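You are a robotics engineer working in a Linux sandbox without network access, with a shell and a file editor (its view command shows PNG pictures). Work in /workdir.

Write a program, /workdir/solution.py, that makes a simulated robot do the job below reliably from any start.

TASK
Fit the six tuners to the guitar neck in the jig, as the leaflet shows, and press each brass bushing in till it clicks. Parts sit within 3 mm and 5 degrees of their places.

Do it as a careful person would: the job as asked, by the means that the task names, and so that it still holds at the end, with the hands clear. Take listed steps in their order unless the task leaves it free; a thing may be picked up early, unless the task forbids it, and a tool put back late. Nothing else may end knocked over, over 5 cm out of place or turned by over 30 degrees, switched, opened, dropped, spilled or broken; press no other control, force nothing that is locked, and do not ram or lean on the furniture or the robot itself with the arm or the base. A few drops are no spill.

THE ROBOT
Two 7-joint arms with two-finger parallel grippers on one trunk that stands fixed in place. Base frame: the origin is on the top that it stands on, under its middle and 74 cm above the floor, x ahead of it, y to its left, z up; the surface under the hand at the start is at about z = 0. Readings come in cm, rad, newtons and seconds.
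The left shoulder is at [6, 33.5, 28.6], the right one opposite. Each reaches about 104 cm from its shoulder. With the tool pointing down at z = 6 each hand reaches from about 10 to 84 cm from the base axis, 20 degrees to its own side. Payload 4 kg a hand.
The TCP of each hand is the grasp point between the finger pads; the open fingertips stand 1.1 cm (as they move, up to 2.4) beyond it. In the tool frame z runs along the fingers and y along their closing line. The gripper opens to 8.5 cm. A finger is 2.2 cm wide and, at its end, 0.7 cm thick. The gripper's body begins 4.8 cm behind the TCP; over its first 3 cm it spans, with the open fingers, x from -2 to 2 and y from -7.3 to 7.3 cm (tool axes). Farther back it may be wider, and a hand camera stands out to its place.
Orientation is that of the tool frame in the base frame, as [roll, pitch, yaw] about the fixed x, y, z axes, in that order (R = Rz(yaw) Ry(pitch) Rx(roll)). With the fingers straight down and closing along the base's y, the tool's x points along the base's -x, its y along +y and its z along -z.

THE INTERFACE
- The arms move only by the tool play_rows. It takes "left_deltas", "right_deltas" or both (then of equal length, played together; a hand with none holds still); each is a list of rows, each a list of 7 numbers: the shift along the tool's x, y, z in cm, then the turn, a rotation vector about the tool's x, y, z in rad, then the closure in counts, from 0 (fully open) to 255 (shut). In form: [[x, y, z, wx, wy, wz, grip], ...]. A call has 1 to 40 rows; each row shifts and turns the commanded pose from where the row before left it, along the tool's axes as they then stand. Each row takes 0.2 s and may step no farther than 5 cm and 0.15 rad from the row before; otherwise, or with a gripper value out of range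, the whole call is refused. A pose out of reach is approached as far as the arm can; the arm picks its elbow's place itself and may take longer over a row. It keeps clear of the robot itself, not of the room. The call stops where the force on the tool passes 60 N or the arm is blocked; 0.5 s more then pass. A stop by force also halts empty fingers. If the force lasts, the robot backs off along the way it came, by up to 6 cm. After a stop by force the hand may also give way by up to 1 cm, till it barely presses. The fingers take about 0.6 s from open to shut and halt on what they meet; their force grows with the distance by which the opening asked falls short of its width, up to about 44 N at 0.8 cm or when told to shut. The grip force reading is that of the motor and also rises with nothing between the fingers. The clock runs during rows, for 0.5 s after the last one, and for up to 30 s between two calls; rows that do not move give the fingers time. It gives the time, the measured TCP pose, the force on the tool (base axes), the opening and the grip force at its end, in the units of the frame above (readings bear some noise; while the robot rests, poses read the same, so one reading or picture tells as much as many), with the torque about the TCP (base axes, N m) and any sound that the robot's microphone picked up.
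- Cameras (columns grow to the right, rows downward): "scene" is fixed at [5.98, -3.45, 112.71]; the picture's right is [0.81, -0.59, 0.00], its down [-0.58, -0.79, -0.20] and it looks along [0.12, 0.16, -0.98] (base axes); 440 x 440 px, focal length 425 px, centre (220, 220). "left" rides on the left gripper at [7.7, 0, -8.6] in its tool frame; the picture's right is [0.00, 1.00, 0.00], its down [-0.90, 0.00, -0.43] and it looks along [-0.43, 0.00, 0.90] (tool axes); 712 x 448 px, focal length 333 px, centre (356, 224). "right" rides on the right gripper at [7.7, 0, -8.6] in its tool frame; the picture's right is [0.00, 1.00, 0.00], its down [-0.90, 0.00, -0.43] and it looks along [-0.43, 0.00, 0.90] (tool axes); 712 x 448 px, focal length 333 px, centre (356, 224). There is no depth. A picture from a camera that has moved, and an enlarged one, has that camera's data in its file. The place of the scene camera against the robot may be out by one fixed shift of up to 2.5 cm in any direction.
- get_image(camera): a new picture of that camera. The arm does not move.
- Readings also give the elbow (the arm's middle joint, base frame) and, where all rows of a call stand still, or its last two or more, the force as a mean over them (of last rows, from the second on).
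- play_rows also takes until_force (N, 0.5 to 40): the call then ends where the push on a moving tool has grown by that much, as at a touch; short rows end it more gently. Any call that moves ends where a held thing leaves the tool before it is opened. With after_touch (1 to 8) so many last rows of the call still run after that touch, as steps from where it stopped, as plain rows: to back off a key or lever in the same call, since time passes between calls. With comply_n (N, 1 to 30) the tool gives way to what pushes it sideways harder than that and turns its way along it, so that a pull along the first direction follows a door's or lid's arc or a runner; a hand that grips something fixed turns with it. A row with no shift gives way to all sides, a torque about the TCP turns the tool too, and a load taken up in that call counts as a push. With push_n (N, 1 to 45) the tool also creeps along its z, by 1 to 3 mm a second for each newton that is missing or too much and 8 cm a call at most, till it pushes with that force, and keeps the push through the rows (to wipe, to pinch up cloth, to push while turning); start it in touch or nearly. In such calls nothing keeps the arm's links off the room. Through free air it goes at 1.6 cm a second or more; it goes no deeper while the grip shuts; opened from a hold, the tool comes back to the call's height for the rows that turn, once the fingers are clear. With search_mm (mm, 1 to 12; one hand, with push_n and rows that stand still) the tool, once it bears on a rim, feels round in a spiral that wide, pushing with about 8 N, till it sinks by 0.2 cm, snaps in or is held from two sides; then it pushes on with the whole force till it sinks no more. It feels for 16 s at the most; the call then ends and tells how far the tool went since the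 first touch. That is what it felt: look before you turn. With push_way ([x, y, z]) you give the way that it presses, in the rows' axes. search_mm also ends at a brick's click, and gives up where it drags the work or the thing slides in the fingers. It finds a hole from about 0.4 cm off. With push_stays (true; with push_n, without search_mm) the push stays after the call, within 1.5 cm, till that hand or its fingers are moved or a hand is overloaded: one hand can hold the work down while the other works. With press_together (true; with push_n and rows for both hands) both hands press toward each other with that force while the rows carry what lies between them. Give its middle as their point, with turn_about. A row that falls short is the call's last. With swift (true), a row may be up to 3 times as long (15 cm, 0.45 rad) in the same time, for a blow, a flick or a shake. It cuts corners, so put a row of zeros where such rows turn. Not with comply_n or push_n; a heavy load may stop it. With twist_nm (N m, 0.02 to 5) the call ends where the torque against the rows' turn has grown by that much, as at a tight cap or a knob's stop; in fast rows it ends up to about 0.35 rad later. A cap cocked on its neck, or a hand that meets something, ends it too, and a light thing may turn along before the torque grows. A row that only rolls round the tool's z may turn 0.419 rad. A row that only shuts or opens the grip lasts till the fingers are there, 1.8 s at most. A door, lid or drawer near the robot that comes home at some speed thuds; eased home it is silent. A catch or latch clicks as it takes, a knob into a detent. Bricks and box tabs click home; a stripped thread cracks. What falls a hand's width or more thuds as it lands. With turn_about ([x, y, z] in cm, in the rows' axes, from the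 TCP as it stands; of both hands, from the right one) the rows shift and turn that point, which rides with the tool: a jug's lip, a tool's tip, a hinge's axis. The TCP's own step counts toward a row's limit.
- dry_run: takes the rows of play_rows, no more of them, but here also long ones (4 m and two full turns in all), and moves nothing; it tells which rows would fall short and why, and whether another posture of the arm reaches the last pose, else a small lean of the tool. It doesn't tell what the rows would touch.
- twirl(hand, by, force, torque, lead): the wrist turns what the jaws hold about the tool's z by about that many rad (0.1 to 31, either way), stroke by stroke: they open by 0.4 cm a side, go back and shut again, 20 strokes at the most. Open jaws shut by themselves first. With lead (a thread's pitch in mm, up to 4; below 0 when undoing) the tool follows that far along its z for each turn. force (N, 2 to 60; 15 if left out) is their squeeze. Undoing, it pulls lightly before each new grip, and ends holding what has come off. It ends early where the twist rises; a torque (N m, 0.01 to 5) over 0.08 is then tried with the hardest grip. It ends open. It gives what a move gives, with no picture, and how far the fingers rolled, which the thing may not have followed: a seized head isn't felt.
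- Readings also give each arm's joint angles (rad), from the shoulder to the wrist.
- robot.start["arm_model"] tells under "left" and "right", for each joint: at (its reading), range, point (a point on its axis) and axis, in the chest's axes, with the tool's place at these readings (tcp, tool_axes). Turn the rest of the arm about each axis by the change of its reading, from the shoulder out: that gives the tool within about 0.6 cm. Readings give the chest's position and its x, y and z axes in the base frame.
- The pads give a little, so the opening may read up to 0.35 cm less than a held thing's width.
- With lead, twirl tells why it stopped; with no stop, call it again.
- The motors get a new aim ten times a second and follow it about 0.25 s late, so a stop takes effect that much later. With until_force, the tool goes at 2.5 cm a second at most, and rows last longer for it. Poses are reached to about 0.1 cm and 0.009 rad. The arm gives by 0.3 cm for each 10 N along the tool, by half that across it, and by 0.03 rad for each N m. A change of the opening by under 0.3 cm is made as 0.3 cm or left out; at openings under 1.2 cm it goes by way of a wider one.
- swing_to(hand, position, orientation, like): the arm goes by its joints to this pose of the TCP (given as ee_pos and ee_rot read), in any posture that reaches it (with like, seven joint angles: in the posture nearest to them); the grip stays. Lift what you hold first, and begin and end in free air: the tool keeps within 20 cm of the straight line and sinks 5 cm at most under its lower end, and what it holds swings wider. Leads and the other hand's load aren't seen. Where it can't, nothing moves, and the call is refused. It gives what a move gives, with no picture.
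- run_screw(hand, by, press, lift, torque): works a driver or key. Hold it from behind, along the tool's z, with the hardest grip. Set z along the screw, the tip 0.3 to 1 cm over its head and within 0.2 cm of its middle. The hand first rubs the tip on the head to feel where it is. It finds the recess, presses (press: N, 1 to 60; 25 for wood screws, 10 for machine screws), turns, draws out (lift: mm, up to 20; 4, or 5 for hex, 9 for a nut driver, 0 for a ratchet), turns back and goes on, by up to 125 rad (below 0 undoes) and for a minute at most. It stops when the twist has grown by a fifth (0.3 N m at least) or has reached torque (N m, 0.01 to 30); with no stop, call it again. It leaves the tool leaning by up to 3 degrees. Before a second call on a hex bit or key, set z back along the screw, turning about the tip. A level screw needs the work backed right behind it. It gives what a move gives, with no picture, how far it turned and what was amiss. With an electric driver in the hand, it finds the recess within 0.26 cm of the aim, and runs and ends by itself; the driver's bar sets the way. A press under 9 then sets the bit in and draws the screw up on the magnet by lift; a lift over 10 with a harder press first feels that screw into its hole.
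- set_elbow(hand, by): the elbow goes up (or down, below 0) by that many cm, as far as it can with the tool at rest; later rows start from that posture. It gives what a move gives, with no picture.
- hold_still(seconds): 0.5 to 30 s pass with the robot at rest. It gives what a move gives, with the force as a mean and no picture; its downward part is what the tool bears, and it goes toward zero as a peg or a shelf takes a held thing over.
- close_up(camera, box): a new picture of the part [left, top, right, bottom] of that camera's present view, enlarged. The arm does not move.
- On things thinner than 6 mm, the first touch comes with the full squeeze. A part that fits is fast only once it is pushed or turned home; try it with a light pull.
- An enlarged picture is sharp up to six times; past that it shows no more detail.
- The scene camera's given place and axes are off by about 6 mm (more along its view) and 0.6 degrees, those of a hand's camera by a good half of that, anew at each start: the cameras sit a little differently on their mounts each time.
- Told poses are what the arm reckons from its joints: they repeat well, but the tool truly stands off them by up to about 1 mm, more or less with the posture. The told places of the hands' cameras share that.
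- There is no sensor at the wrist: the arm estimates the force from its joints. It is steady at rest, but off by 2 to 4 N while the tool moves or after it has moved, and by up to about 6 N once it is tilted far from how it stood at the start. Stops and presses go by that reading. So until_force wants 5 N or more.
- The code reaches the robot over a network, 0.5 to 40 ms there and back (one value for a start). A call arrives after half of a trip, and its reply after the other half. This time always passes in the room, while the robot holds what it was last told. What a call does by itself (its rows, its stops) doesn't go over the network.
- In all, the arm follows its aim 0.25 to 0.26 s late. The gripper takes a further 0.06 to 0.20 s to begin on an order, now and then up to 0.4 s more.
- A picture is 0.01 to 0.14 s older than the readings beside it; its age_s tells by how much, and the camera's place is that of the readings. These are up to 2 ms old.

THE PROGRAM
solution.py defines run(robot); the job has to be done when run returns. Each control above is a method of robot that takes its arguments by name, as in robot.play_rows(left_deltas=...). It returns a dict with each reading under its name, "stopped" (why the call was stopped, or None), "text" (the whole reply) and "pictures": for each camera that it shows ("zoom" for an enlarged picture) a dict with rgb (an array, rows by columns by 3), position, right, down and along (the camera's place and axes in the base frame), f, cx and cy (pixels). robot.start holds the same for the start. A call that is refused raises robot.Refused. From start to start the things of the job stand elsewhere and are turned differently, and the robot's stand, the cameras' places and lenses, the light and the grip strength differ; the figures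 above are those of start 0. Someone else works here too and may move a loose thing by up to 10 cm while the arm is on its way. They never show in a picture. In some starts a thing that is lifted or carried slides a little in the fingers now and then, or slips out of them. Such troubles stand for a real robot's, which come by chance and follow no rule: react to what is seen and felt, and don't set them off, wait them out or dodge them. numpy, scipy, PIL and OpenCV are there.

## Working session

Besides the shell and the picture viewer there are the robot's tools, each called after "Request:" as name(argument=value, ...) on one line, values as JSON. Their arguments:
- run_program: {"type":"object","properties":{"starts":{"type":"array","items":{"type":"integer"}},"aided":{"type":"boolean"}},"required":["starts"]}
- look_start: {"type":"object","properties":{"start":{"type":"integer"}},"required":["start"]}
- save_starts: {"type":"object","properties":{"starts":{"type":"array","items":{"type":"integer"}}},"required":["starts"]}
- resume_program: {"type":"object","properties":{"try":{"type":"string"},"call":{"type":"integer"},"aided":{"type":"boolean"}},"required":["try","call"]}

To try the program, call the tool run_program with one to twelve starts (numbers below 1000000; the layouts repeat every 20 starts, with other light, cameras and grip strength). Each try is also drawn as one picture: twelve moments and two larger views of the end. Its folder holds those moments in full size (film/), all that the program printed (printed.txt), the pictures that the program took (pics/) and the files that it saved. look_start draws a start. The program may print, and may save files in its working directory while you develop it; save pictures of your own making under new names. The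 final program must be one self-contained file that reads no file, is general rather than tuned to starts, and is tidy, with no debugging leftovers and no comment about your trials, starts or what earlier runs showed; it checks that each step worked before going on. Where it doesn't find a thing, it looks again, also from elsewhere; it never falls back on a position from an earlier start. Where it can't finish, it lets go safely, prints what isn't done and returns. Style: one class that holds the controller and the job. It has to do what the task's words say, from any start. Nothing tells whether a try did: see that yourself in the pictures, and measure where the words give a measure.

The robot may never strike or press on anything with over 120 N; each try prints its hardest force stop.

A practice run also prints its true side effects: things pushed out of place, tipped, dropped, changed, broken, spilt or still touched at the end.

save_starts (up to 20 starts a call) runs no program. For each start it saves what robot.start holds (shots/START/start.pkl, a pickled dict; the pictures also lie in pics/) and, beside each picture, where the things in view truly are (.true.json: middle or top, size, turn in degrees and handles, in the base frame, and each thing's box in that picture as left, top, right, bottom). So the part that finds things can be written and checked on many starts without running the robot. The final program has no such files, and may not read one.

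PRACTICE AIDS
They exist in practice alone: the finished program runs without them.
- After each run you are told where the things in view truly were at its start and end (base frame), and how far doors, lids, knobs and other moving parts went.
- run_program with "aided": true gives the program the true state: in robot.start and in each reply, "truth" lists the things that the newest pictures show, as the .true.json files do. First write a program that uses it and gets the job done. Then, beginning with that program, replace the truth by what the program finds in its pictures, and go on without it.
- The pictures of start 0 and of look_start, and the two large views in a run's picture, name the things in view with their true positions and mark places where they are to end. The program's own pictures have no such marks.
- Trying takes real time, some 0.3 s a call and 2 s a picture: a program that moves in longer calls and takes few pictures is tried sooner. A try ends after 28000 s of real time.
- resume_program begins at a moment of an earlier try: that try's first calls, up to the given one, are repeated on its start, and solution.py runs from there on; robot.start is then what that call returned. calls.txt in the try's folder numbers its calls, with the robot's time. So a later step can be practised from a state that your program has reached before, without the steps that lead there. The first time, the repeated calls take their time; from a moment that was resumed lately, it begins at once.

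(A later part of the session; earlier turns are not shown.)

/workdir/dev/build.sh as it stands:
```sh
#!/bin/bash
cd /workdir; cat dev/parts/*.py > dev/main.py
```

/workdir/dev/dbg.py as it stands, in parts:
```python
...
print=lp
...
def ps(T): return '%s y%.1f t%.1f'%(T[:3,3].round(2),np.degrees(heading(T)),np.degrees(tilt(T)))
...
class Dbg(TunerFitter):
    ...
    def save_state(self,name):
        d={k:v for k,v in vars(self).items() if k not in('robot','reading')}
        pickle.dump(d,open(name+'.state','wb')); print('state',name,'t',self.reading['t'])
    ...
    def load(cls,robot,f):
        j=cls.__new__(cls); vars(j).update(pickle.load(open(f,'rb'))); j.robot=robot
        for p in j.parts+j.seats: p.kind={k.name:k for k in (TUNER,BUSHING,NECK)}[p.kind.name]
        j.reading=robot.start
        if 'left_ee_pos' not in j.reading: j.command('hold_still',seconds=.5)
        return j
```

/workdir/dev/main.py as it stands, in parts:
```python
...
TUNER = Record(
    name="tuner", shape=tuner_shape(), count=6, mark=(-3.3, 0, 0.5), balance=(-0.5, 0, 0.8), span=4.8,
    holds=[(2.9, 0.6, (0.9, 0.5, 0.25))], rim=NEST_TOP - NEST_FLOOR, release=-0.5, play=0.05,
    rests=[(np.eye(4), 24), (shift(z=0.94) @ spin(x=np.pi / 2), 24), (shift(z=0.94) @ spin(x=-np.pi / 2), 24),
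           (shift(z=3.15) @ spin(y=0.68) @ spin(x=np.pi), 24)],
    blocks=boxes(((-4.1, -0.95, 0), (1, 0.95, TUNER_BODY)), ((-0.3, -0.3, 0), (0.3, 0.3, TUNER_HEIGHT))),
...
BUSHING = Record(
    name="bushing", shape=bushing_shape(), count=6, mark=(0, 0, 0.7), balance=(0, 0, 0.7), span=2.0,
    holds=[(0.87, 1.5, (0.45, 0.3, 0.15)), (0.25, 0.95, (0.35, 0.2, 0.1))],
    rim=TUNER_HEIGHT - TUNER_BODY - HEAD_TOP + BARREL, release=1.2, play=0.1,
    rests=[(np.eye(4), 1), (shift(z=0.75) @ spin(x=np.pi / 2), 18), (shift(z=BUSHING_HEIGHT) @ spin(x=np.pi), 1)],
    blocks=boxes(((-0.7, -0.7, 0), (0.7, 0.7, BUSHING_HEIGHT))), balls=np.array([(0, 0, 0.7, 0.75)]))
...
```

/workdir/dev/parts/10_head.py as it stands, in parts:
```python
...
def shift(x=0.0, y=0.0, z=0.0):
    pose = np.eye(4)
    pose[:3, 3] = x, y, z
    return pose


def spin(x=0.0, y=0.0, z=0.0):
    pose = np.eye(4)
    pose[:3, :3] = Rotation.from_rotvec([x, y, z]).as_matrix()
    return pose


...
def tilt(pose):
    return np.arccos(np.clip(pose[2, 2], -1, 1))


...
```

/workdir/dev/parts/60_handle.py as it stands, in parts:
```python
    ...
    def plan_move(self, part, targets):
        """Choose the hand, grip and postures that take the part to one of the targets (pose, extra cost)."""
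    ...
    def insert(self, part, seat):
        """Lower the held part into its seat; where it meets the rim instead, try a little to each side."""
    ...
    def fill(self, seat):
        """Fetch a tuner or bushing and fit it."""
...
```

```bash
cd /workdir; cat dev/parts/40_motion.py dev/parts/50_look.py
```

```text
    # ------------------------------------------------------------ readings

    def tool(self, hand):
        pose = shift(*self.reading[hand + "_ee_pos"])
        pose[:3, :3] = Rotation.from_euler("xyz", self.reading[hand + "_ee_rot"]).as_matrix()
        return pose

    def posture(self, hand):
        return np.array(self.reading[hand + "_joint angles"], float)

    def opening(self, hand):
        return self.reading[hand + "_opening"]

    def command(self, control, **arguments):
        """Run one of the robot's controls and return why it stopped early, if it did."""
        self.reading = getattr(self.robot, control)(**arguments)
        self.clicks += "click" in self.reading["text"]
        stopped, part = self.reading["stopped"], self.held
        if part is not None and ("left the tool" in str(stopped) or self.opening(part.hand) < part.width - 0.45):
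            part.pose, self.held = self.tool(part.hand) @ part.in_hand, None
            self.aimed = {hand: self.tool(hand) for hand in HANDS}
            self.forget(part)
            raise Setback(f"the {part.kind.name} slipped out of the fingers")
        return stopped

    def known(self, kind):
        return [part for part in self.parts if part.kind is kind]

    def loose(self, kind):
        return [part for part in self.known(kind) if part.seat is None]

    def forget(self, part):
        """Give the part up as lost, and remember where to begin looking for it."""
        self.parts = [other for other in self.parts if other is not part]
        self.clue, self.duds = carry(part.pose, part.kind.shape.centre) * (1, 1, 0), []
        if part.seat is not None:
            part.seat.part, part.seat.done = None, False

    # ----------------------------------------------------------- obstacles

    def trunk_blocks(self):
        """The trunk, its camera mast and both arms' bases."""
        return [block(np.eye(4), (0, 0, 0), (0, 0, 3.5), 5.0), block(np.eye(4), (-11, -2.7, 7), (7, 2.7, 11), 0.7),
                capsule((-0.5, 0, 10), (-19, 0, 100), 2.7), block(np.eye(4), (-30, -12, 88), (0, 12, 115)),
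                *(capsule(arm.joints[0] * (1, 1, 0), arm.joints[1], 6.0) for arm in self.arms.values())]

    def robot_blocks(self, hand, other=None):
        """What of the robot a hand may meet, with the other arm in its present or the given posture."""
        other = self.posture(OTHER[hand]) if other is None else other
        (tool,), (joints,), _ = forward(self.arms[OTHER[hand]], other[None])
        reach = self.opening(OTHER[hand]) / 2 + 1.5
        return [*self.trunk_blocks(), capsule(joints[1], joints[3], 7.0), capsule(joints[3], joints[5], 6.5),
                capsule(joints[5], carry(tool, (0, 0, -12)), 6.0), block(tool, (-5, -7, -16), (9.5, 7, -3), 1.0),
                block(tool, (-1.1, -reach, -3), (1.1, reach, 2.4), 1.0)]

    def fixed_blocks(self):
        """The table, the wall and what stands fixed there; till the jig is found, a guess at their height."""
        if self.jig is None:
            return placed(shift(z=21), TABLE)
        blocks = TABLE + placed(self.jig, JIG_BLOCKS) + [block(self.bench(), (42, -200, 0), (60, 200, 200))]
        for item in self.fixtures:
            blocks += placed(item.pose, item.blocks, item.margin)
        return blocks

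    def part_blocks(self, parts):
        return [item for part in parts if part is not self.held for item in placed(part.pose, part.kind.blocks)]

    def room_blocks(self, without=None):
        """Everything known to stand on the bench."""
        return self.fixed_blocks() + self.part_blocks(part for part in self.parts if part is not without)

    def moving_balls(self, hand, opening=None):
        """The hand and what it holds, as balls in the tool frame."""
        balls = hand_balls(self.opening(hand) if opening is None else opening)
        if self.held is not None and self.held.hand == hand:
            load = self.held.kind.balls
            balls = np.vstack([balls, np.column_stack([carry(self.held.in_hand, load[:, :3]), load[:, 3]])])
        return balls

    def clearance(self, hand, postures, balls, blocks):
        """For each posture, the least distance of hand and arm from the blocks, and of hand from upper arm."""
        tools, joints, _ = forward(self.arms[hand], postures)
        points = np.einsum("nij,kj->nki", tools[:, :3, :3], balls[:, :3]) + tools[:, None, :3, 3]
        links = [joints[:, 3] + share * (joints[:, 5] - joints[:, 3]) for share in np.linspace(0, 1, 6)]
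        links += [joints[:, 3] + share * (joints[:, 1] - joints[:, 3]) for share in (0.16, 0.32, 0.48, 0.64)]
        radii = np.r_[balls[:, 3], np.linspace(7.5, 6, 6), np.full(4, 7.0)]
        upper, offsets = (joints[:, 3] - joints[:, 1])[:, None], points - joints[:, None, 1]
        shares = np.clip((offsets * upper).sum(2) / (upper ** 2).sum(2), 0, 1)
        own = np.linalg.norm(offsets - shares[..., None] * upper, axis=2) - balls[:, 3] - 7
        return np.minimum(own.min(1), gaps(np.concatenate([points, np.stack(links, 1)], 1), radii, blocks).min(1))

    def best_posture(self, hand, goals, balls, blocks, room=1.0, near=None):
        """Cost and joint angles at the first goal, from which the later goals lie in straight, clear reach."""
        arm = self.arms[hand]
        postures = along = postures_for(arm, goals[0])
        if not len(postures):
            return None
        cost = strain(postures) + 0.12 * np.abs(postures - (self.posture(hand) if near is None else near)).max(1)
        good = self.clearance(hand, postures, balls, blocks) > room
        for goal in goals[1:]:
            along, reached = follow(arm, along, goal)
            good &= reached & (self.clearance(hand, along, balls[:4], blocks) > 0)
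            cost += strain(along)
        if not good.any():
            return None
        best = np.argmin(np.where(good, cost, np.inf))
        return cost[best], postures[best]

    # -------------------------------------------------------------- motion

    def route(self, hand, goal):
        """Postures that lead to the goal without touching anything."""
        arm, start = self.arms[hand], self.posture(hand)
        balls, blocks = self.moving_balls(hand), self.room_blocks() + self.robot_blocks(hand)
        ends = self.clearance(hand, np.array([start, goal]), balls, blocks)

        def clear(first, second):
            count = int(np.abs(second - first) @ (40, 40, 30, 30, 18, 18, 3 + np.abs(balls[:, 0]).max() / 3)) + 3
            postures = np.linspace(first, second, count)
            points = forward(arm, postures)[0][:, :3, 3]
            needed = np.minimum(1.2, np.min([end - 0.15 + 0.1 * np.linalg.norm(points - tool[:3, 3], axis=1)
                                             for end, tool in zip(ends, tools)], axis=0))
            return (self.clearance(hand, postures, balls, blocks) > needed).all()

        def raised(posture, tool, by):
            postures, good = follow(arm, posture[None], shift(*by) @ tool, 8)
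            return postures[0] if good[0] else posture

        tools = forward(arm, np.array([start, goal]))[0]
        if clear(start, goal):
            return [goal]
        random = np.random.default_rng(0)
        lifts = [(0, 0, z) for z in (3, 7, 12, 20, 28)]
        lifts += [random.uniform((-15, -15, 0), (15, 15, 30)) for _ in range(12)]
        outward = [start] + [q for q in (raised(start, tools[0], by) for by in lifts) if clear(start, q)]
        inward = [goal] + [q for q in (raised(goal, tools[1], by) for by in lifts) if clear(q, goal)]
        pairs = sorted(np.ndindex(len(outward), len(inward)), key=lambda pair: sum(pair) + max(pair))
        for i, j in pairs[1:40]:
            if clear(outward[i], inward[j]):
                return outward[i:i + bool(i)] + inward[j:j + bool(j)] + [goal]
        for _ in range(250):
            i, j = random.integers(len(outward)), random.integers(len(inward))
            via = outward[i] + random.random(7) * (inward[j] - outward[i]) + random.normal(0, 0.3, 7)
            via = np.clip(via, arm.limits[:, 0] + 0.1, arm.limits[:, 1] - 0.1)
            upright = forward(arm, via[None])[0][0, 2, 2] < -0.5
            if upright and clear(outward[i], via) and clear(via, inward[j]):
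                return outward[i:i + bool(i)] + [via] + inward[j:j + bool(j)] + [goal]
        raise Setback(f"no clear way for the {hand} arm")

    def swing(self, hand, goal, splits=3):
        """Go by the joints, in pieces short enough to stay on the checked way."""
        ends = np.array([self.posture(hand), goal])
        if np.abs(ends[1] - ends[0]).max() < 0.004:
            return
        tools = forward(self.arms[hand], np.linspace(*ends, 9))[0]
        points = tools[:, :3, 3]
        stray = np.linalg.norm(points - np.linspace(points[0], points[-1], 9), axis=1).max()
        try:
            if stray > 12 or points[:, 2].min() < points[[0, -1], 2].min() - 3:
                raise self.robot.Refused("too far from a straight line")
            self.command("swing_to", hand=hand, position=points[-1].tolist(), like=goal.tolist(),
                         orientation=Rotation.from_matrix(tools[-1, :3, :3]).as_euler("xyz").tolist())
        except self.robot.Refused as reason:  #D except self.robot.Refused:
            if "too far" not in str(reason): print("REFUSED", hand, ends, reason)  #D
            if splits:
                self.swing(hand, ends.mean(0), splits - 1)
                self.swing(hand, goal, splits - 1)
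                return
            self.glide(hand, tools[-1])
        stopped = self.reading["stopped"]
        self.aimed[hand] = self.tool(hand) if stopped else tools[-1]
        if stopped:
            raise Setback(stopped)

    def travel(self, hand, goal):
        for posture in self.route(hand, goal):
            self.swing(hand, posture)

    def reach(self, hand, goals):
        """Bring the hand to the handiest of the poses that it can get to."""
        balls, blocks = self.moving_balls(hand), self.room_blocks() + self.robot_blocks(hand)
        options = [self.best_posture(hand, [goal], balls, blocks, 1.5) for goal in goals]
        for _, posture in sorted(filter(None, options), key=lambda option: option[0])[:3]:
            try:
                return self.travel(hand, posture)
            except Setback as reason:
                print(f"{hand} hand: {reason}")
        raise Setback(f"the {hand} hand cannot get there")

    def glide(self, hand, goal, pace=2.0, **options):
        """Move straight to the goal, by so many cm a row; return why it stopped early, if it did."""
        pose = start = self.aimed[hand]
        way, turn = goal[:3, 3] - pose[:3, 3], turn_between(pose, goal)
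        count = int(min(40, 1 + max(np.linalg.norm(way) / pace, np.linalg.norm(turn) / min(0.12, 0.06 * pace))))
        rows = []
        for _ in range(count):
            rows.append([*(way @ pose[:3, :3] / count).tolist(), *(turn / count).tolist(), self.closure[hand]])
            pose = pose @ spin(*turn / count)
        stopped = self.command("play_rows", **{hand + "_deltas": rows}, **options)
        if stopped:
            share = (self.tool(hand) - start)[:3, 3] @ way / max(way @ way, 1e-6)
            goal = shift(*share * way) @ start @ spin(*share * turn)
        self.aimed[hand] = goal if distance(goal, self.tool(hand)) < 0.3 else self.tool(hand)
        return stopped

    def push(self, hand, force, rows=3, **options):
        """Press straight down with the force (N)."""
        stopped = self.rest(hand, rows, push_n=force, push_way=(-self.tool(hand)[2, :3]).tolist(), **options)
        self.aimed[hand] = self.tool(hand)
        return stopped

    def rest(self, hand, rows, **options):
        return self.command("play_rows", **{hand + "_deltas": [[0] * 6 + [self.closure[hand]]] * rows}, **options)

    def set_opening(self, hand, opening):
        self.closure[hand] = int(np.clip(round((FULL_OPENING - opening) * 30), 0, 255))
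        return self.rest(hand, 2)

    def parking(self, hand):
        """Posture that keeps an idle arm out to its own side."""
        side = 1 if hand == "left" else -1
        bearing = (0 if self.jig is None else self.bench_heading()) + side * 1.45
        posture = np.array([wrap(bearing) * np.sign(self.arms[hand].signs[0, 2]), -0.15, 0, 2.05, 0, 1.24, 0])
        posture[6] = np.clip(self.posture(hand)[6], -2.0, 2.0)
        return posture

    def park(self, hand):
        if np.abs(self.posture(hand) - self.parking(hand)).max() > 0.3:
            self.travel(hand, self.parking(hand))

    def bench_heading(self):
        """The direction across the jig that leads away from the robot."""
        across = self.jig[:2, 1] * np.sign(self.jig[:2, 1] @ self.jig[:2, 3])
        return np.arctan2(across[1], across[0])

    # ------------------------------------------------------------- looking

    def camera(self, hand):
        """The hand's camera as it stands, without a picture."""
        lens = self.lens[hand]
        return aim(Record(**vars(lens), told=self.tool(hand) @ lens.place, covers=[]), self.mount[hand])

    def look(self, hand, points=None, margin=1.0):
        """Take a picture; given points, enlarge it to them and the margin (cm) around them."""
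        if points is None:
            picture = self.robot.get_image(camera=hand)["pictures"][hand]
        else:
            camera = self.camera(hand)
            pixels = project(camera, points)
            border = margin * camera.f / np.linalg.norm(np.mean(points, axis=0) - camera.eye)
            size = camera.size * np.clip(((np.ptp(pixels, axis=0) + 2 * border) / camera.size).max(), 1 / 6, 0.95)
            corner = np.clip((pixels.min(0) + pixels.max(0) - size) / 2, 0.01, camera.size - size - 0.01)
            picture = self.robot.close_up(camera=hand, box=[*corner.tolist(), *(corner + size).tolist()])["pictures"]["zoom"]
        return make_view(picture, self.mount[hand], self.tool(hand), self.opening(hand))

    def look_from(self, hand, target, reach, slant=0.0, yaws=(0, np.pi)):
        """Bring the camera over the target; the yaws count from the bench's direction."""
        base = 0 if self.jig is None else self.bench_heading()
        self.reach(hand, [camera_over(target, reach, base + yaw, slant) for yaw in yaws])

    def overlook(self, target, reach, slant=0.0, yaws=np.radians(np.arange(0, 360, 30))):
        """Bring the handier camera over the target; return its hand, or None if neither gets there."""
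        def remoteness(hand):
            return abs(np.linalg.norm((self.arms[hand].joints[1] - target)[:2]) - 35)

        for hand in sorted(HANDS, key=remoteness):
            try:
                self.park(OTHER[hand])
                self.look_from(hand, target, reach, slant, yaws)
            except Setback as reason:
                print(reason)
                continue
            if self.closure[hand]:
                self.set_opening(hand, FULL_OPENING)
            return hand
        return None

    def find_jig(self):
        for hand, target in (("left", (24, 22, 0)), ("right", (24, -20, 0)), ("left", (34, 10, 0)), ("right", (34, -8, 0)),
                             ("left", (30, 40, 0)), ("right", (30, -40, 0))):
            try:
                self.look_from(hand, target, 52, yaws=(-0.5, 0, 0.5))
            except Setback as reason:
                print(reason)
                continue
            for guess in nest_guesses(self.look(hand)):
                close = self.look(hand, carry(guess, NEST_CORNERS), 3)
                pose, support = max((fit([close], NEST_SHAPE, guess @ spin(z=turn), (1, 0.5, 0.01, 0.1), 0.6)
                                     for turn in (0, np.pi)), key=lambda item: item[1])
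                if support > 0.4:
                    self.jig, self.fixtures = levelled(pose), fixtures()
                    for item in self.fixtures:
                        item.pose = self.bench() @ item.pose
                    return
        raise Setback("the jig was not found")

    def bench(self):
        """Frame at the jig's middle with x pointing away from the robot."""
        return shift(*carry(self.jig, (-25, 0, 0))) @ spin(z=self.bench_heading())

    def calibrate(self, hand):
        """Find how the camera truly sits on the hand, by turning and shifting the hand over the nest."""
        self.park(OTHER[hand])
        above = carry(self.jig, (0, 0, 15))
        outward = np.arctan2(*(self.arms[hand].joints[1] - above)[1::-1])
        self.reach(hand, [shift(*above) @ pointing_down(outward + turn) for turn in (0, -0.3, 0.3)])
        middle = self.tool(hand)
        seen = []
        for move in (spin(z=-1.3), spin(z=1.3), shift(4, 0, -8), shift(2, 5, -2), shift(2, -5, -2)):
            self.glide(hand, middle @ move, 4.0)
            self.rest(hand, 2)
            view = self.look(hand, carry(self.jig, NEST_CORNERS), 1.5)
            pose, support = fit([view], NEST_SHAPE, self.jig, (1, 1, 0.03, 0.1), 0.8)
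            if support > 0.4:
                seen.append((view.told, carry(inverse(view.pose) @ pose, NEST_CORNERS)))
        if len(seen) < 3:
            raise Setback(f"the {hand} camera does not see the nest well")

        def misfit(values):
            corners = carry(shift(*values[6:8]) @ spin(z=values[8]), NEST_CORNERS)
            mount = shift(*values[:3]) @ spin(*values[3:6])
            errors = [(carry(told @ mount, points) - corners) / (0.03, 0.03, 0.06) for told, points in seen]
            return np.r_[np.ravel(errors), values[:3] / 0.3, values[3:6] / 0.006]

        result = least_squares(misfit, np.r_[np.zeros(6), self.jig[:2, 3], heading(self.jig)], loss="soft_l1")
        values = result.x
        self.mount[hand], self.jig = values[:6], shift(*values[6:8]) @ spin(z=values[8])


    # ----------------------------------------------------------- searching

    def survey(self):
        """Look the bench over: measure the furniture and note the parts."""
        views = []
        for x, y, slant, yaws in OUTLOOKS:
            hand = self.overlook(carry(self.bench(), (x, y, 0)), 55, slant, yaws)
            if hand:
                views.append(self.look(hand))
                self.measure_fixtures(views)
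                self.scan(hand, views[-1])

    def measure_fixtures(self, views):
        for item in self.fixtures:
            seen = sum(visible_edges(view, item.shape, item.pose).lengths.sum() for view in views)
            if seen > 45:
                poses = [item.pose @ spin(z=turn) for turn in item.turns]
                pose, support = locate(views, item.shape, poses, item.leeway, (1, 0.003, 0.0003, 0.02))
                print("  fixture", round(seen), ps(inverse(self.bench()) @ pose), round(support, 2))  #D
                if support > 0.45:
                    item.pose, item.leeway, item.margin = levelled(pose), 1.5, min(item.margin, 0.4)
            views = [covered_by(view, (item.shape, item.pose)) for view in views]

    def on_table(self, point):
        x, y, _ = carry(inverse(self.bench()), point)
        return -44 < x < 41 and -59 < y < 73

    def scan(self, hand, view):
        """Take a closer look at whatever in the view may be a part that is not yet known."""
        if not self.known(NECK):
            self.spot_neck(view)
        tall = [item for item in self.fixed_blocks() + self.trunk_blocks() if item[0][2, 3] > 3]
        for kind in (TUNER, BUSHING):
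            for pixel in part_spots(view, kind):
                point = ground(view, pixel, 0.6)
                ray = np.linspace(point, view.eye, 200)
                if (len(self.known(kind)) == kind.count or not self.on_table(point) or not in_sight(view, ray[:1], 8)[0]
                        or gaps(ray, -1, tall).min() < 0 or gaps(ray, 0.3, self.part_blocks(self.known(kind))).min() < 0
                        or any(np.linalg.norm(point - dud) < 1 for dud in self.duds)):
                    continue
                pose = self.examine(hand, kind, point)[0]
                if pose is None:
                    self.duds.append(point)
                elif all(distance(pose, other.pose) > 0.9 for other in self.known(kind)):
                    self.note_part(kind, pose)

    def spot_neck(self, view):
        guesses = [neck_guess(view, level) for level in (0.0, 1.5, 3.0, 4.5)]
        fits = [settle_neck(view, guess) for score, guess in guesses if score > 5.4]
        pose, support = max(fits, key=lambda item: item[1], default=(None, 0))
        print("  neck", [round(g[0], 1) for g in guesses], pose is not None and ps(pose), round(support, 2))  #D
        if support > 0.62:
            self.note_part(NECK, pose)

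    def note_part(self, kind, pose):
        part = Record(kind=kind, pose=pose, seat=None, setbacks=0)
        self.parts.append(part)
        for seat in self.seats if kind is not NECK else ():
            if seat.kind is kind and seat.part is None and self.sits(kind, inverse(self.jig @ seat.pose) @ pose):
                self.occupy(seat, part)

    def occupy(self, seat, part):
        """Note that the part lies in the seat; a bushing is done only once it has been pressed."""
        seat.part, seat.done, part.seat, part.pose = part, part.kind is not BUSHING, seat, self.jig @ seat.pose

    @staticmethod
    def sits(kind, offset):
        """Whether a part that is off its seat by so much has found its way into it."""
        return (np.linalg.norm(offset[:2, 3]) < 0.25 and offset[2, 3] < kind.rim - 0.3
                and (tilt(offset) < 0.3 if kind is BUSHING else np.linalg.norm(turn_between(np.eye(4), offset)) < 0.07))

    def examine(self, hand, kind, point, *guesses):
        """Enlarge the picture round the point; return how a part lies whose mark is there (or None), and the view."""
        view = self.look(hand, [point], kind.span)
        pixel = project(view, point)
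        groups = list(resting_poses(view, pixel, kind, self.fixed_blocks() + self.part_blocks(self.known(NECK))))
        for pose in (*guesses, *(self.jig @ seat.pose for seat in self.seats if seat.kind is kind and seat.part is None)):
            mark = carry(pose, kind.mark)
            if np.linalg.norm(ground(view, pixel, mark[2]) - mark) < 1.5:
                groups.append([pose])
        pose, support = identify(view, kind, groups)
        self.note("examine", view, *([] if pose is None else [(kind.shape, pose)]), support=support)  #D
        return pose if support > 0.5 else None, view

    def look_round(self, kind, thorough):
        """Look for missing parts: where one was last, then all over the bench, and if need be from close by."""
        def count():
            return len(self.known(kind))

        before, reach = count(), 55 if kind is NECK else 30
        outlooks = [] if self.clue is None else [(self.clue, reach), (self.clue, 45, -0.4)]
        outlooks += [(carry(self.bench(), (x, y, 0)), 55, slant, yaws) for x, y, slant, yaws in OUTLOOKS]
        if thorough:
            self.duds = []
            outlooks += [(carry(self.bench(), (x, y, 0)), reach + 8, slant) for slant in (0, -0.5)
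                         for y in (25, 5, 45, -15, -35) for x in (-28, -10, 10, 26)]
        self.clue = None
        for outlook in outlooks:
            hand = self.overlook(*outlook)
            if hand:
                self.scan(hand, self.look(hand))
            if count() > before:
                return
```

```bash
cd /workdir; cat dev/parts/60_handle.py dev/parts/65_neck.py dev/parts/70_job.py
```

```text
    # ------------------------------------------------------------ handling

    def plan_move(self, part, targets):
        """Choose the hand, grip and postures that take the part to one of the targets (pose, extra cost)."""
        room = self.room_blocks(without=part)
        blocks = {hand: room + self.robot_blocks(hand, self.parking(OTHER[hand])) for hand in HANDS}
        room += self.trunk_blocks()
        close = nearby(room, part.pose[:3, 3], 35)
        solved = {}

        def posture(hand, *goals):
            key = hand, (np.round(goals, 2) + 0.0).tobytes()
            if key not in solved:
                solved[key] = self.best_posture(hand, goals, hand_balls(2.0), blocks[hand])
            return solved[key]

        best = None
        for grip in grips_for(part):
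            if best and grip.cost + 0.3 > best.cost:
                break
            poses = [pose for pose in grip.poses if pads_free(grip, pose)]
            takes = [(0.1 * k + extra, pose, grip.width + play) for play, extra in ((1.6, 0), (0.7, 0.25))
                     for k, pose in enumerate(poses) if hand_room(part.pose @ pose, grip.width + play, close) > 0.06]
            for target, extra in targets if takes else ():
                cost, pose, opening = min(takes, key=lambda take: take[0] + 3 * drop_height(target @ take[1], grip.width))
                drop = drop_height(target @ pose, grip.width)
                first, last = part.pose @ pose, shift(z=drop) @ target @ pose
                cost += grip.cost + extra + 3 * drop + slant_cost(last)
                if (best and cost + 0.3 > best.cost or drop > 1 or slant(last) > STEEPEST
                        or hand_room(last, grip.width + 0.6, room) < 0.04):
                    continue
                for hand in HANDS:
                    start = posture(hand, first @ shift(z=-HOVER), first)
                    end = start and posture(hand, shift(z=HOVER) @ last, last)
                    total = end and cost + start[0] + end[0] + 0.15 * np.abs(end[1] - start[1]).max()
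                    if end and (not best or total < best.cost):
                        best = Record(cost=total, hand=hand, grip=pose, width=grip.width, opening=opening,
                                      target=target, drop=drop, start=start[1], end=end[1])
        return best

    def plan_staging(self, part):
        """Plan to set an awkward part down in the open, and more upright if that can be done."""
        grid = carry(self.bench(), [(x, y, 0) for x in range(-30, 21, 5) for y in range(-45, 61, 5)])
        room = gaps(grid + 0.5 * UP, 0, self.room_blocks(without=part)[len(TABLE):] + self.trunk_blocks())
        remote = np.min([np.abs(np.linalg.norm((grid - arm.joints[1])[:, :2], axis=1) - 40) for arm in self.arms.values()], axis=0)
        cost = np.linalg.norm(grid - part.pose[:3, 3], axis=1) + 2 * remote + 5 * np.maximum(12 - room, 0) + 99 * (room < 5.5)
        rests = [rest for rest, _ in part.kind.rests if tilt(rest) < tilt(part.pose) + 0.5]
        for _ in range(3):
            spot = grid[cost.argmin()]
            cost += 99 * (np.linalg.norm(grid - spot, axis=1) < 12)
            targets = [(shift(*spot) @ spin(z=yaw) @ rest, 6 * tilt(rest)) for rest in rests for yaw in np.arange(8) * np.pi / 4]
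            plan = self.plan_move(part, targets)
            if plan:
                return plan
        return None

    def take(self, part, plan):
        """Look at the part from close by, grip it and lift it."""
        hand, kind, planned = plan.hand, part.kind, part.pose
        print("plan", kind.name, ps(part.pose), hand, round(plan.cost, 2), ps(plan.grip @ spin(y=np.pi)), "drop", round(plan.drop, 2), "t", round(self.reading["t"]))  #D
        self.park(OTHER[hand])
        self.set_opening(hand, plan.opening)
        self.travel(hand, plan.start)
        pose, far = self.examine(hand, kind, carry(planned, kind.mark), planned)
        if pose is None:
            self.forget(part)
            raise Setback(f"the {kind.name} is not where it was")
        part.pose = rolled_like(pose, planned) if kind is BUSHING else pose
        if (distance(part.pose, planned) > 1.5 or np.linalg.norm(turn_between(planned, part.pose)) > 0.3
                or hand_room(part.pose @ plan.grip, plan.opening, self.room_blocks(without=part)) < -0.03):
            raise Setback(f"the {kind.name} lies otherwise than was thought")
        self.glide(hand, part.pose @ plan.grip @ shift(z=-2.5))
        self.rest(hand, 1)
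        near = self.look(hand, carry(part.pose, kind.shape.edges[:, :3]), 0.8)
        part.pose, support = settle([far, near], kind, part.pose)
        self.note("near", near, (kind.shape, part.pose), support=support)  #D
        if support < 0.4 or self.glide(hand, part.pose @ plan.grip, 1.0, until_force=8):
            raise Setback(f"the fingers do not get round the {kind.name}")
        self.set_opening(hand, 0)
        print("  grip", self.opening(hand), ps(inverse(part.pose @ plan.grip) @ self.tool(hand)))  #D
        if not plan.width - 0.3 < self.opening(hand) < plan.width + 0.2:
            self.set_opening(hand, plan.opening)
            raise Setback(f"the grip on the {kind.name} failed")
        self.hold(part, hand, plan)
        self.glide(hand, shift(z=4) @ self.aimed[hand])

    def hold(self, part, hand, plan):
        """Note that the hand has the part, and where it can be put back."""
        part.hand, part.width, part.in_hand = hand, self.opening(hand), inverse(self.tool(hand)) @ part.pose
        part.home, self.held = (plan.start, part.pose), part

    def let_go(self, spread=0.8):
        part, self.held = self.held, None
        part.pose = self.tool(part.hand) @ part.in_hand
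        self.set_opening(part.hand, part.width + spread)
        self.glide(part.hand, shift(z=4.5) @ self.aimed[part.hand])
        self.rest(part.hand, 1)

    def set_down(self, posture, target):
        """Put the held part down gently."""
        part = self.held
        self.travel(part.hand, posture)
        self.glide(part.hand, shift(z=1.6) @ target @ inverse(part.in_hand))
        self.glide(part.hand, shift(z=-1.9) @ self.aimed[part.hand], 0.2, until_force=6)
        print("  set down", ps(self.tool(part.hand) @ part.in_hand))  #D
        self.let_go()

    def stage(self, part):
        """Move an awkward part to where, or turn it so that, it is easier to take."""
        plan = self.plan_staging(part)
        if not plan:
            raise Setback(f"there is no way to take the {part.kind.name}")
        self.take(part, plan)
        self.set_down(plan.end, plan.target)
        self.forget(part)
        self.scan(plan.hand, self.look(plan.hand))

    def fetch(self, seat):
        """Bring a loose part over the seat; return it, or None if one had to be readied first."""
        kind, goal = seat.kind, self.jig @ seat.pose
        if not self.loose(kind):
            self.look_round(kind, thorough=True)
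            return None
        part = min(self.loose(kind), key=lambda part: (part.setbacks // 2, tilt(part.pose) > 0.5, distance(part.pose, goal)))
        part.setbacks += 1
        yaws = np.arange(12) * np.pi / 6 if kind is BUSHING else [0]
        plan = tilt(part.pose) < 0.6 and self.plan_move(part, [(goal @ spin(z=yaw), 0) for yaw in yaws])
        if not plan or slant(plan.target @ plan.grip) > 0.55:
            return self.stage(part)
        self.take(part, plan)
        self.travel(plan.hand, plan.end)
        return part

    # ------------------------------------------------------------- fitting

    def look_at_seat(self, hand, seat):
        """A picture of the seat with its surroundings, and the seat's pose as that picture has it."""
        goal, kind = self.jig @ seat.pose, seat.kind
        base, shape = (self.jig, NEST_SHAPE) if kind is TUNER else (self.jig @ shift(z=NECK_SEAT), HEAD_SHAPE)
        points = [carry(base, shape.edges[:, :3]), *(carry(shift(z=z) @ goal, kind.shape.edges[:, :3]) for z in (0, HOVER))]
        view = self.look(hand, np.vstack(points), 0.3)
        if self.held is not None:
            self.see_held(view)
        things = [(part.kind.shape, part.pose) for part in self.parts if distance(part.pose, goal) < 14]
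        seen, support = fit([covered_by(view, *things)], shape, base, (0.15, 0.03, 0.003, 0.008), 0.3)
        if support < 0.35:
            raise Setback(f"the {kind.name}'s seat is not seen clearly")
        goal = seen @ inverse(base) @ goal
        if kind is BUSHING:
            foot = goal @ shift(z=BARREL - HEAD_TOP - TUNER_BODY)
            clear = view if self.held is None else covered_by(view, (kind.shape, self.held.pose))
            post, backing = fit([clear], POST_SHAPE, foot, (0.04, 0.003, 0.003, 0.001), 0.12)
            print("   post", ps(inverse(foot) @ post), round(backing, 2))  #D
            self.note("post", clear, (POST_SHAPE, post), support=backing)  #D
            goal = shift(*(post - foot)[:3, 3] * (backing > 0.4)) @ goal
        self.note("seat", view, (shape, seen), *([] if self.held is None else [(kind.shape, self.held.pose)]), support=support)  #D
        return view, levelled(goal, goal[2, 3])

    def see_held(self, view):
        """Refine how the part sits in the fingers."""
        part = self.held
        tool, turn = self.tool(part.hand), 0.1 if part.kind is TUNER else 0.001
        snug = fit([view], part.kind.shape, tool @ part.in_hand, (0.2, 0.05, 0.01, turn), 0.2)
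        slid = fit([view], part.kind.shape, tool @ part.in_hand, (0.4, 0.3, 0.2, turn), 0.5)
        part.pose, support = slid if slid[1] > snug[1] + 0.08 else snug
        print("   held", ps(inverse(tool @ part.in_hand) @ part.pose), round(snug[1], 2), round(slid[1], 2))  #D
        if support < 0.4:
            raise Setback(f"the {part.kind.name} sits badly in the fingers")
        part.in_hand = inverse(tool) @ part.pose

    def insert(self, part, seat):
        """Lower the held part into its seat; where it meets the rim instead, try a little to each side."""
        hand, kind = part.hand, part.kind

        def come_over(goal, height):
            if kind is BUSHING:
                goal = rolled_like(goal, self.tool(hand) @ part.in_hand)
            self.glide(hand, shift(z=kind.rim + height) @ goal @ inverse(part.in_hand), 1.5)

        come_over(self.look_at_seat(hand, seat)[1], 0.5 if kind is TUNER else 1.2)
        self.rest(hand, 1)
        view, goal = self.look_at_seat(hand, seat)
        sight = carry(goal, (0, 0, kind.rim)) - view.eye
        for probe in PROBES:
            come_over(shift(*kind.play * carry(spin(z=np.arctan2(sight[1], sight[0])), (*probe, 0))) @ goal, 0.3)
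            stopped = self.glide(hand, shift(z=kind.release - kind.rim - 0.3) @ self.aimed[hand], 0.15, until_force=6)  #D self.glide(hand, shift(z=kind.release - kind.rim - 0.3) @ self.aimed[hand], 0.15, until_force=6)
            height = (self.tool(hand) @ part.in_hand - goal)[2, 3]
            print("   down", probe, bool(stopped), ps(inverse(goal) @ self.tool(hand) @ part.in_hand))  #D
            if height < kind.rim - 0.35:
                return
            self.glide(hand, shift(z=0.35) @ self.aimed[hand])
            # The touch tells the height truly, and so how far along the line of sight the seat lies.
            goal = shift(*sight / sight[2] * np.clip(height - kind.rim + 0.05, -0.3, 0.3)) @ goal
        raise Setback(f"the {kind.name} does not go into its seat")

    def confirm(self, view, part, seat, goal):
        """Whether the picture shows the part lying in its seat, which it has at the goal."""
        lifts = (0,) if part.kind is TUNER else (0, 0.3, 0.6)
        pose, support = max((fit([view], part.kind.shape, shift(z=lift) @ goal, (0.1, 0.03, 0.03, 0.05), 0.2) for lift in lifts),
                            key=lambda item: item[1])
        self.note("confirm", view, (part.kind.shape, pose), support=support)  #D
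        print("   lies", ps(inverse(goal) @ pose), round(support, 2))  #D
        seated = support > 0.45 and self.sits(part.kind, inverse(goal) @ pose)
        if seated:
            self.occupy(seat, part)
        else:
            self.forget(part)
        return seated

    def fill(self, seat):
        """Fetch a tuner or bushing and fit it."""
        part = self.fetch(seat)
        if part is not None:
            self.insert(part, seat)
            self.let_go()
            view, goal = self.look_at_seat(part.hand, seat)
            if not self.confirm(view, part, seat, goal):
                raise Setback(f"the {part.kind.name} does not lie in its seat")
            if seat.kind is BUSHING:
                self.press(part.hand, seat, goal)

    def press(self, hand, seat, goal):
        """Press the bushing home with the fingertips, one on each side of the post."""
        self.set_opening(hand, 0.9)
        home = rolled_like(shift(*goal[:3, 3]) @ pointing_down(0), self.tool(hand)) @ shift(z=-BUSHING_HEIGHT - fingertip(0.9))
        self.glide(hand, shift(z=1.6) @ home)
        print("   touch", self.glide(hand, home, 0.2, until_force=8), ps(inverse(home) @ self.tool(hand)), self.opening(hand))  #D
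        clicks = self.clicks
        for force in (25, 45):
            stopped = self.push(hand, force, 8)
            print("   push", force, stopped, ps(inverse(home) @ self.tool(hand)), self.reading[hand + "_contact_force"], self.clicks - clicks, self.opening(hand))  #D
            if self.clicks > clicks:
                break
        self.glide(hand, shift(z=HOVER) @ home)
        seat.done = self.clicks > clicks

    # ------------------------------------------------------------ the neck

    def plan_neck(self, neck):
        """Choose how to hold the neck near its balance point, so that it can be brought beside the jig and onto it."""
        room = self.room_blocks(without=neck)
        beside = shift(*11 * self.bench()[:2, 0], 8) @ self.jig
        best = None
        for hand, along, yaw, lean in product(HANDS, (0, 2, -2, 4, -4), (0, np.pi), (0, 0.25, -0.25, 0.5, -0.5)):
            grip = shift(NECK_BALANCE + along, 0, 0.8 + abs(lean)) @ pointing_down(yaw, lean) @ shift(z=-fingertip(4.8))
            cost = 0.3 * abs(along) + 2 * slant_cost(grip) + 4 * (hand == self.nest_hand())
            if best and cost > best.cost or hand_room(neck.pose @ grip, 6.6, room) < 0.1:
                continue
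            blocks, balls = room + self.robot_blocks(hand, self.parking(OTHER[hand])), hand_balls(6.6)
            start = self.best_posture(hand, [neck.pose @ grip @ shift(z=-HOVER), neck.pose @ grip], balls, blocks)
            goals = [beside @ grip, *(shift(z=z) @ self.jig @ grip for z in (8, NECK_SEAT))]
            end = start and self.best_posture(hand, goals, balls, blocks, near=start[1])
            if end and (not best or cost + start[0] + end[0] < best.cost):
                best = Record(cost=cost + start[0] + end[0], hand=hand, grip=grip, start=start[1], end=end[1])
        return best

    def nest_hand(self):
        return min(HANDS, key=lambda hand: np.linalg.norm(self.arms[hand].joints[1] - carry(self.jig, (25, 0, 0))))

    def take_neck(self, neck, plan):
        hand = plan.hand
        print("plan neck", ps(neck.pose), hand, round(plan.cost, 2), ps(plan.grip @ spin(y=np.pi)), "t", round(self.reading["t"]))  #D
        self.park(OTHER[hand])
        self.set_opening(hand, 6.6)
        self.travel(hand, plan.start)
        for height in (3, 0):
            view = self.look(hand)
            pose, support = settle_neck(view, neck.pose)
            self.note("neck", view, (NECK.shape, pose), support=support)  #D
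            if support < 0.5 or distance(pose @ plan.grip, neck.pose @ plan.grip) > 1:
                self.forget(neck)
                raise Setback("the neck is not where it was")
            neck.pose = pose
            if self.glide(hand, pose @ plan.grip @ shift(z=-height), 1.0, until_force=10):
                raise Setback("the fingers do not get round the neck")
        self.set_opening(hand, 0)
        self.rest(hand, 3)
        print("  grip", self.opening(hand), self.reading[hand + "_contact_force"], self.reading[hand + "_torque"])  #D
        if not 4.2 < self.opening(hand) < 5.4:
            self.set_opening(hand, 6.6)
            raise Setback("the grip on the neck failed")
        self.hold(neck, hand, plan)
        self.glide(hand, shift(z=5) @ self.aimed[hand], 0.7)
        self.rest(hand, 3)  #D
        print("  lifted", self.opening(hand), self.reading[hand + "_contact_force"], self.reading[hand + "_torque"], ps(self.tool(hand) @ neck.in_hand))  #D

    def watch_jig(self, watcher):
        """Bring the camera over the nest and check the tuners; return the jig's pose as that camera has it."""
        self.set_opening(watcher, FULL_OPENING)
        for yaws in ((0, np.pi), (0.4, -0.4, 2.75, -2.75), (0.8, -0.8, 2.35, -2.35, 1.57, -1.57)):
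            try:
                self.look_from(watcher, carry(self.jig, (-3, 0, 7)), 26, yaws=yaws)
                break
            except Setback:
                if self.held is None or len(yaws) > 4:
                    raise
        things = [(part.kind.shape, part.pose) for part in self.known(TUNER)]
        wide, close = self.look(watcher), self.look(watcher, carry(self.jig, NEST_CORNERS), 2.5)
        nest, support = fit([covered_by(close, *things)], NEST_SHAPE, self.jig, (0.3, 0.05, 0.002, 0.02), 0.3)
        board, backing = fit([wide], JIG_SHAPE, nest, (0.05, 0.02, 0.001, 0.01), 0.3)
        self.note("jig", wide, (NEST_SHAPE, nest), (JIG_SHAPE, board), support=backing)  #D
        if support < 0.35:
            raise Setback("the jig is not seen clearly")
        jig = shift(*nest[:3, 3]) @ spin(z=heading(board if backing > 0.4 else nest))
        seated = [self.confirm(close, part, part.seat, jig @ part.seat.pose) for part in self.known(TUNER)]
        if not all(seated):
            raise Setback("a tuner has left its pocket")
        return jig

    def watch_neck(self, watcher, pose):
        """Where the neck is that should be near the pose."""
        views = [self.look(watcher), self.look(watcher, carry(pose, HEAD_SHAPE.edges[:, :3]), 2)]
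        fits = [fit(views, NECK.shape, pose, (0.5, 0.3, 0.02, 0.02), 0.6)]
        if fits[0][1] < 0.55:
            dips = [pose @ shift(NECK_BALANCE) @ spin(y=dip) @ shift(-NECK_BALANCE) for dip in np.linspace(-0.12, 0.12, 7)]
            fits.append(locate(views, NECK.shape, dips, 3, (0.5, 0.5, 0.03, 0.02)))
        pose, support = max(fits, key=lambda item: item[1])
        self.note("wide", views[0], (NECK.shape, pose), support=support)  #D
        if support < 0.45:
            raise Setback("the neck is not seen clearly")
        head = carry(pose, (0, 0, HEAD_TOP))
        return shift(*head) @ spin(z=heading(pose)) @ spin(y=-np.arcsin(pose[2, 0])) @ shift(z=-HEAD_TOP)

    def line_up(self, neck, watcher, goal):
        """Move the held neck to the goal, and correct it till the watching camera finds it there."""
        for _ in range(5):
            self.glide(neck.hand, goal @ inverse(neck.in_hand), 1.2)
            self.rest(neck.hand, 3)
            pose = self.watch_neck(watcher, self.tool(neck.hand) @ neck.in_hand)
            neck.in_hand = inverse(self.tool(neck.hand)) @ pose
            head, heel = carry(inverse(goal) @ pose, [(0, 0, 0), (HEEL, 0, 0)])
            print("   head", head.round(2), "heel", heel.round(2))  #D
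            if np.linalg.norm(head[:2]) < 0.1 and abs(head[2]) < 0.3 and abs(heel[1]) < 0.15 and abs(heel[2]) < 0.6:
                return

    def seat_neck(self, seat):
        """Lower the neck over the posts, while the other hand's camera watches its head."""
        if not self.known(NECK):
            return self.look_round(NECK, thorough=True)
        neck, = self.known(NECK)
        plan = self.plan_neck(neck)
        if not plan:
            raise Setback("there is no way to take the neck")
        holder, watcher = plan.hand, OTHER[plan.hand]
        self.take_neck(neck, plan)
        self.travel(holder, plan.end)
        jig = self.watch_jig(watcher)
        self.glide(holder, shift(z=8) @ jig @ inverse(neck.in_hand), 1.2)
        for sway in (0, 0, 1, -1, 2, -2):
            goal = jig @ seat.pose @ spin(z=0.003 * sway)
            self.line_up(neck, watcher, shift(z=3.8) @ goal)
            self.glide(holder, shift(z=2.9) @ goal @ inverse(neck.in_hand), 0.4)
            self.glide(holder, shift(z=-0.8) @ goal @ inverse(neck.in_hand), 0.15, until_force=9)
            height = (self.tool(holder) @ neck.in_hand - goal)[2, 3]
            print("   down", sway, ps(inverse(goal) @ self.tool(holder) @ neck.in_hand))  #D
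            if height < 0.45:
                break
            self.glide(holder, shift(z=3.8 - height) @ self.aimed[holder], 0.5)
        else:
            raise Setback("the neck does not go down over the posts")
        self.let_go(spread=1.6)
        neck.pose = self.watch_neck(watcher, goal)
        head, heel = carry(inverse(jig @ seat.pose) @ neck.pose, [(0, 0, 0), (HEEL, 0, 0)])
        print("   final head", head.round(2), "heel", heel.round(2))  #D
        if np.linalg.norm(head[:2]) > 0.25 or head[2] > 0.3 or abs(heel[1]) > 0.6 or heel[2] > 0.8:
            raise Setback("the neck does not lie flat in the jig")
        self.occupy(seat, neck)

    # ------------------------------------------------------------- the job

    def prepare(self):
        """Find the jig, learn how the cameras sit, list the seats in the leaflet's order and look the bench over."""
        self.find_jig()
        for hand in HANDS:
            self.calibrate(hand)
        self.list_seats()
        self.survey()

    def list_seats(self):
        near = -np.sign(self.jig[:2, 1] @ self.jig[:2, 3])
        rows = [shift(x, side * y) @ spin(z=-side * np.pi / 2) for side in (near, -near) for x, y in POSTS]
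        places = [*((TUNER, shift(z=NEST_FLOOR) @ pose) for pose in rows), (NECK, shift(z=NECK_SEAT)),
                  *((BUSHING, shift(z=NECK_SEAT + HEAD_TOP - BARREL) @ pose) for pose in rows)]
        self.seats = [Record(kind=kind, pose=pose, part=None, done=False, attempts=0) for kind, pose in places]

    def recover(self):
        """After a setback: come clear, and put back what is held."""
        for hand in HANDS:
            if self.tool(hand)[2, 3] < 13:
                self.glide(hand, shift(z=4) @ self.tool(hand))
        if self.held is not None:
            self.park(OTHER[self.held.hand])
            self.set_down(*self.held.home)

    def advance(self, seat):
        """Make one attempt at what the seat still needs."""
        if self.held is not None:
            self.recover()
        elif self.clue is not None and len(self.known(seat.kind)) < seat.kind.count:
            self.look_round(seat.kind, thorough=False)
        elif seat.kind is NECK:
            self.seat_neck(seat)
        elif seat.part is None:
            self.fill(seat)
        else:
            self.press_again(seat)

    def assemble(self, count=13):
        while True:
            seat = next((seat for seat in self.seats[:count] if not seat.done), None)
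            if seat is None or seat.attempts == 20:
                return
            seat.attempts += 1
            try:
                self.advance(seat)
            except Setback as reason:
                print(f"Setback: {reason}.")
                with suppress(Setback):
                    self.recover()
```

```bash
cd /workdir; python - <<'E'
import re
p='dev/parts/60_handle.py'; s=open(p).read()
s=s.replace("""        yaws = np.arange(12) * np.pi / 6 if kind is BUSHING else [0]
        plan = tilt(part.pose) < 0.6 and self.plan_move(part, [(goal @ spin(z=yaw), 0) for yaw in yaws])
""","""        targets = [goal] if kind is TUNER else [goal @ shift(z=kind.release) @ spin(z=k * np.pi / 6) for k in range(12)]
        plan = tilt(part.pose) < 0.6 and self.plan_move(part, [(target, 0) for target in targets])
""")
open(p,'w').write(s)
E
sh dev/build.sh
cat > solution.py <<'E'
import sys
sys.path.insert(0,'/workdir/dev')
from dbg import *
def run(robot):
    j=Dbg.load(robot,'/workdir/runs/024_start0/b1.state')
    for p in j.parts: print(p.kind.name,ps(p.pose),p.seat is not None,p.setbacks)
    j.fill(j.seats[7]); j.save_state('b2')
E
```

```text
(no output)
```

Request:
resume_program(try="024_start0", call=300)

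```text
start 0: the program ran to its end; ended at 516 s after 29 calls; force stops 0; side effects: none; picture: runs/025_start0/film.png
truly, at the start (base frame, cm): fretted guitar neck middle [44.2, -10.2, 1.4], turned -92.0 degrees; tuner middle [47.7, 37.3, 1.9], turned -159.0 degrees; tuner middle [26.2, 37.3, 1.9], turned 131.0 degrees; tuner middle [38.1, 39.3, 1.9], turned 45.0 degrees; tuner middle [58.3, 26.9, 1.9], turned -90.0 degrees; tuner middle [38.9, 31.6, 1.9], turned 60.0 degrees; tuner middle [42.8, 51.0, 1.9], turned 9.0 degrees; brass bushing middle [53.4, 22.9, 0.6], turned 84.0 degrees; brass bushing middle [26.1, -20.3, 0.6], turned 69.0 degrees; brass bushing middle [26.0, -12.1, 0.7], turned 88.0 degrees; fret wire carton middle [65.2, 60.0, 4.2], turned -88.0 degrees; nut blanks carton middle [65.2, 42.0, 4.2], turned -93.0 degrees; leaflet middle [66.2, -0.3, 13.3], turned -91.0 degrees
truly, at the end (base frame, cm): fretted guitar neck middle [32.2, -3.7, 4.5], turned -90.0 degrees; tuner middle [36.0, 17.0, 3.9], turned 91.0 degrees; tuner middle [28.6, 20.9, 3.9], turned -90.0 degrees; tuner middle [28.8, 24.9, 3.9], turned -90.0 degrees; tuner middle [35.7, 21.0, 3.9], turned 90.0 degrees; tuner middle [28.4, 17.0, 3.9], turned -90.0 degrees; tuner middle [35.5, 25.0, 3.9], turned 91.0 degrees; brass bushing middle [29.9, 16.9, 4.4], turned 94.0 degrees; brass bushing middle [22.3, -19.9, 0.6], turned 104.0 degrees; brass bushing middle [18.8, -13.4, 0.6], turned -64.0 degrees; brass bushing middle [26.1, -20.3, 0.6], turned 69.0 degrees; brass bushing middle [26.0, -12.1, 0.7], turned 88.0 degrees; brass bushing middle [14.2, 1.5, 0.6], turned -88.0 degrees; leaflet middle [66.2, -0.3, 13.3], turned -91.0 degrees; nut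 blanks carton middle [65.2, 42.0, 4.2], turned -93.0 degrees
state b2 t 515.6
```

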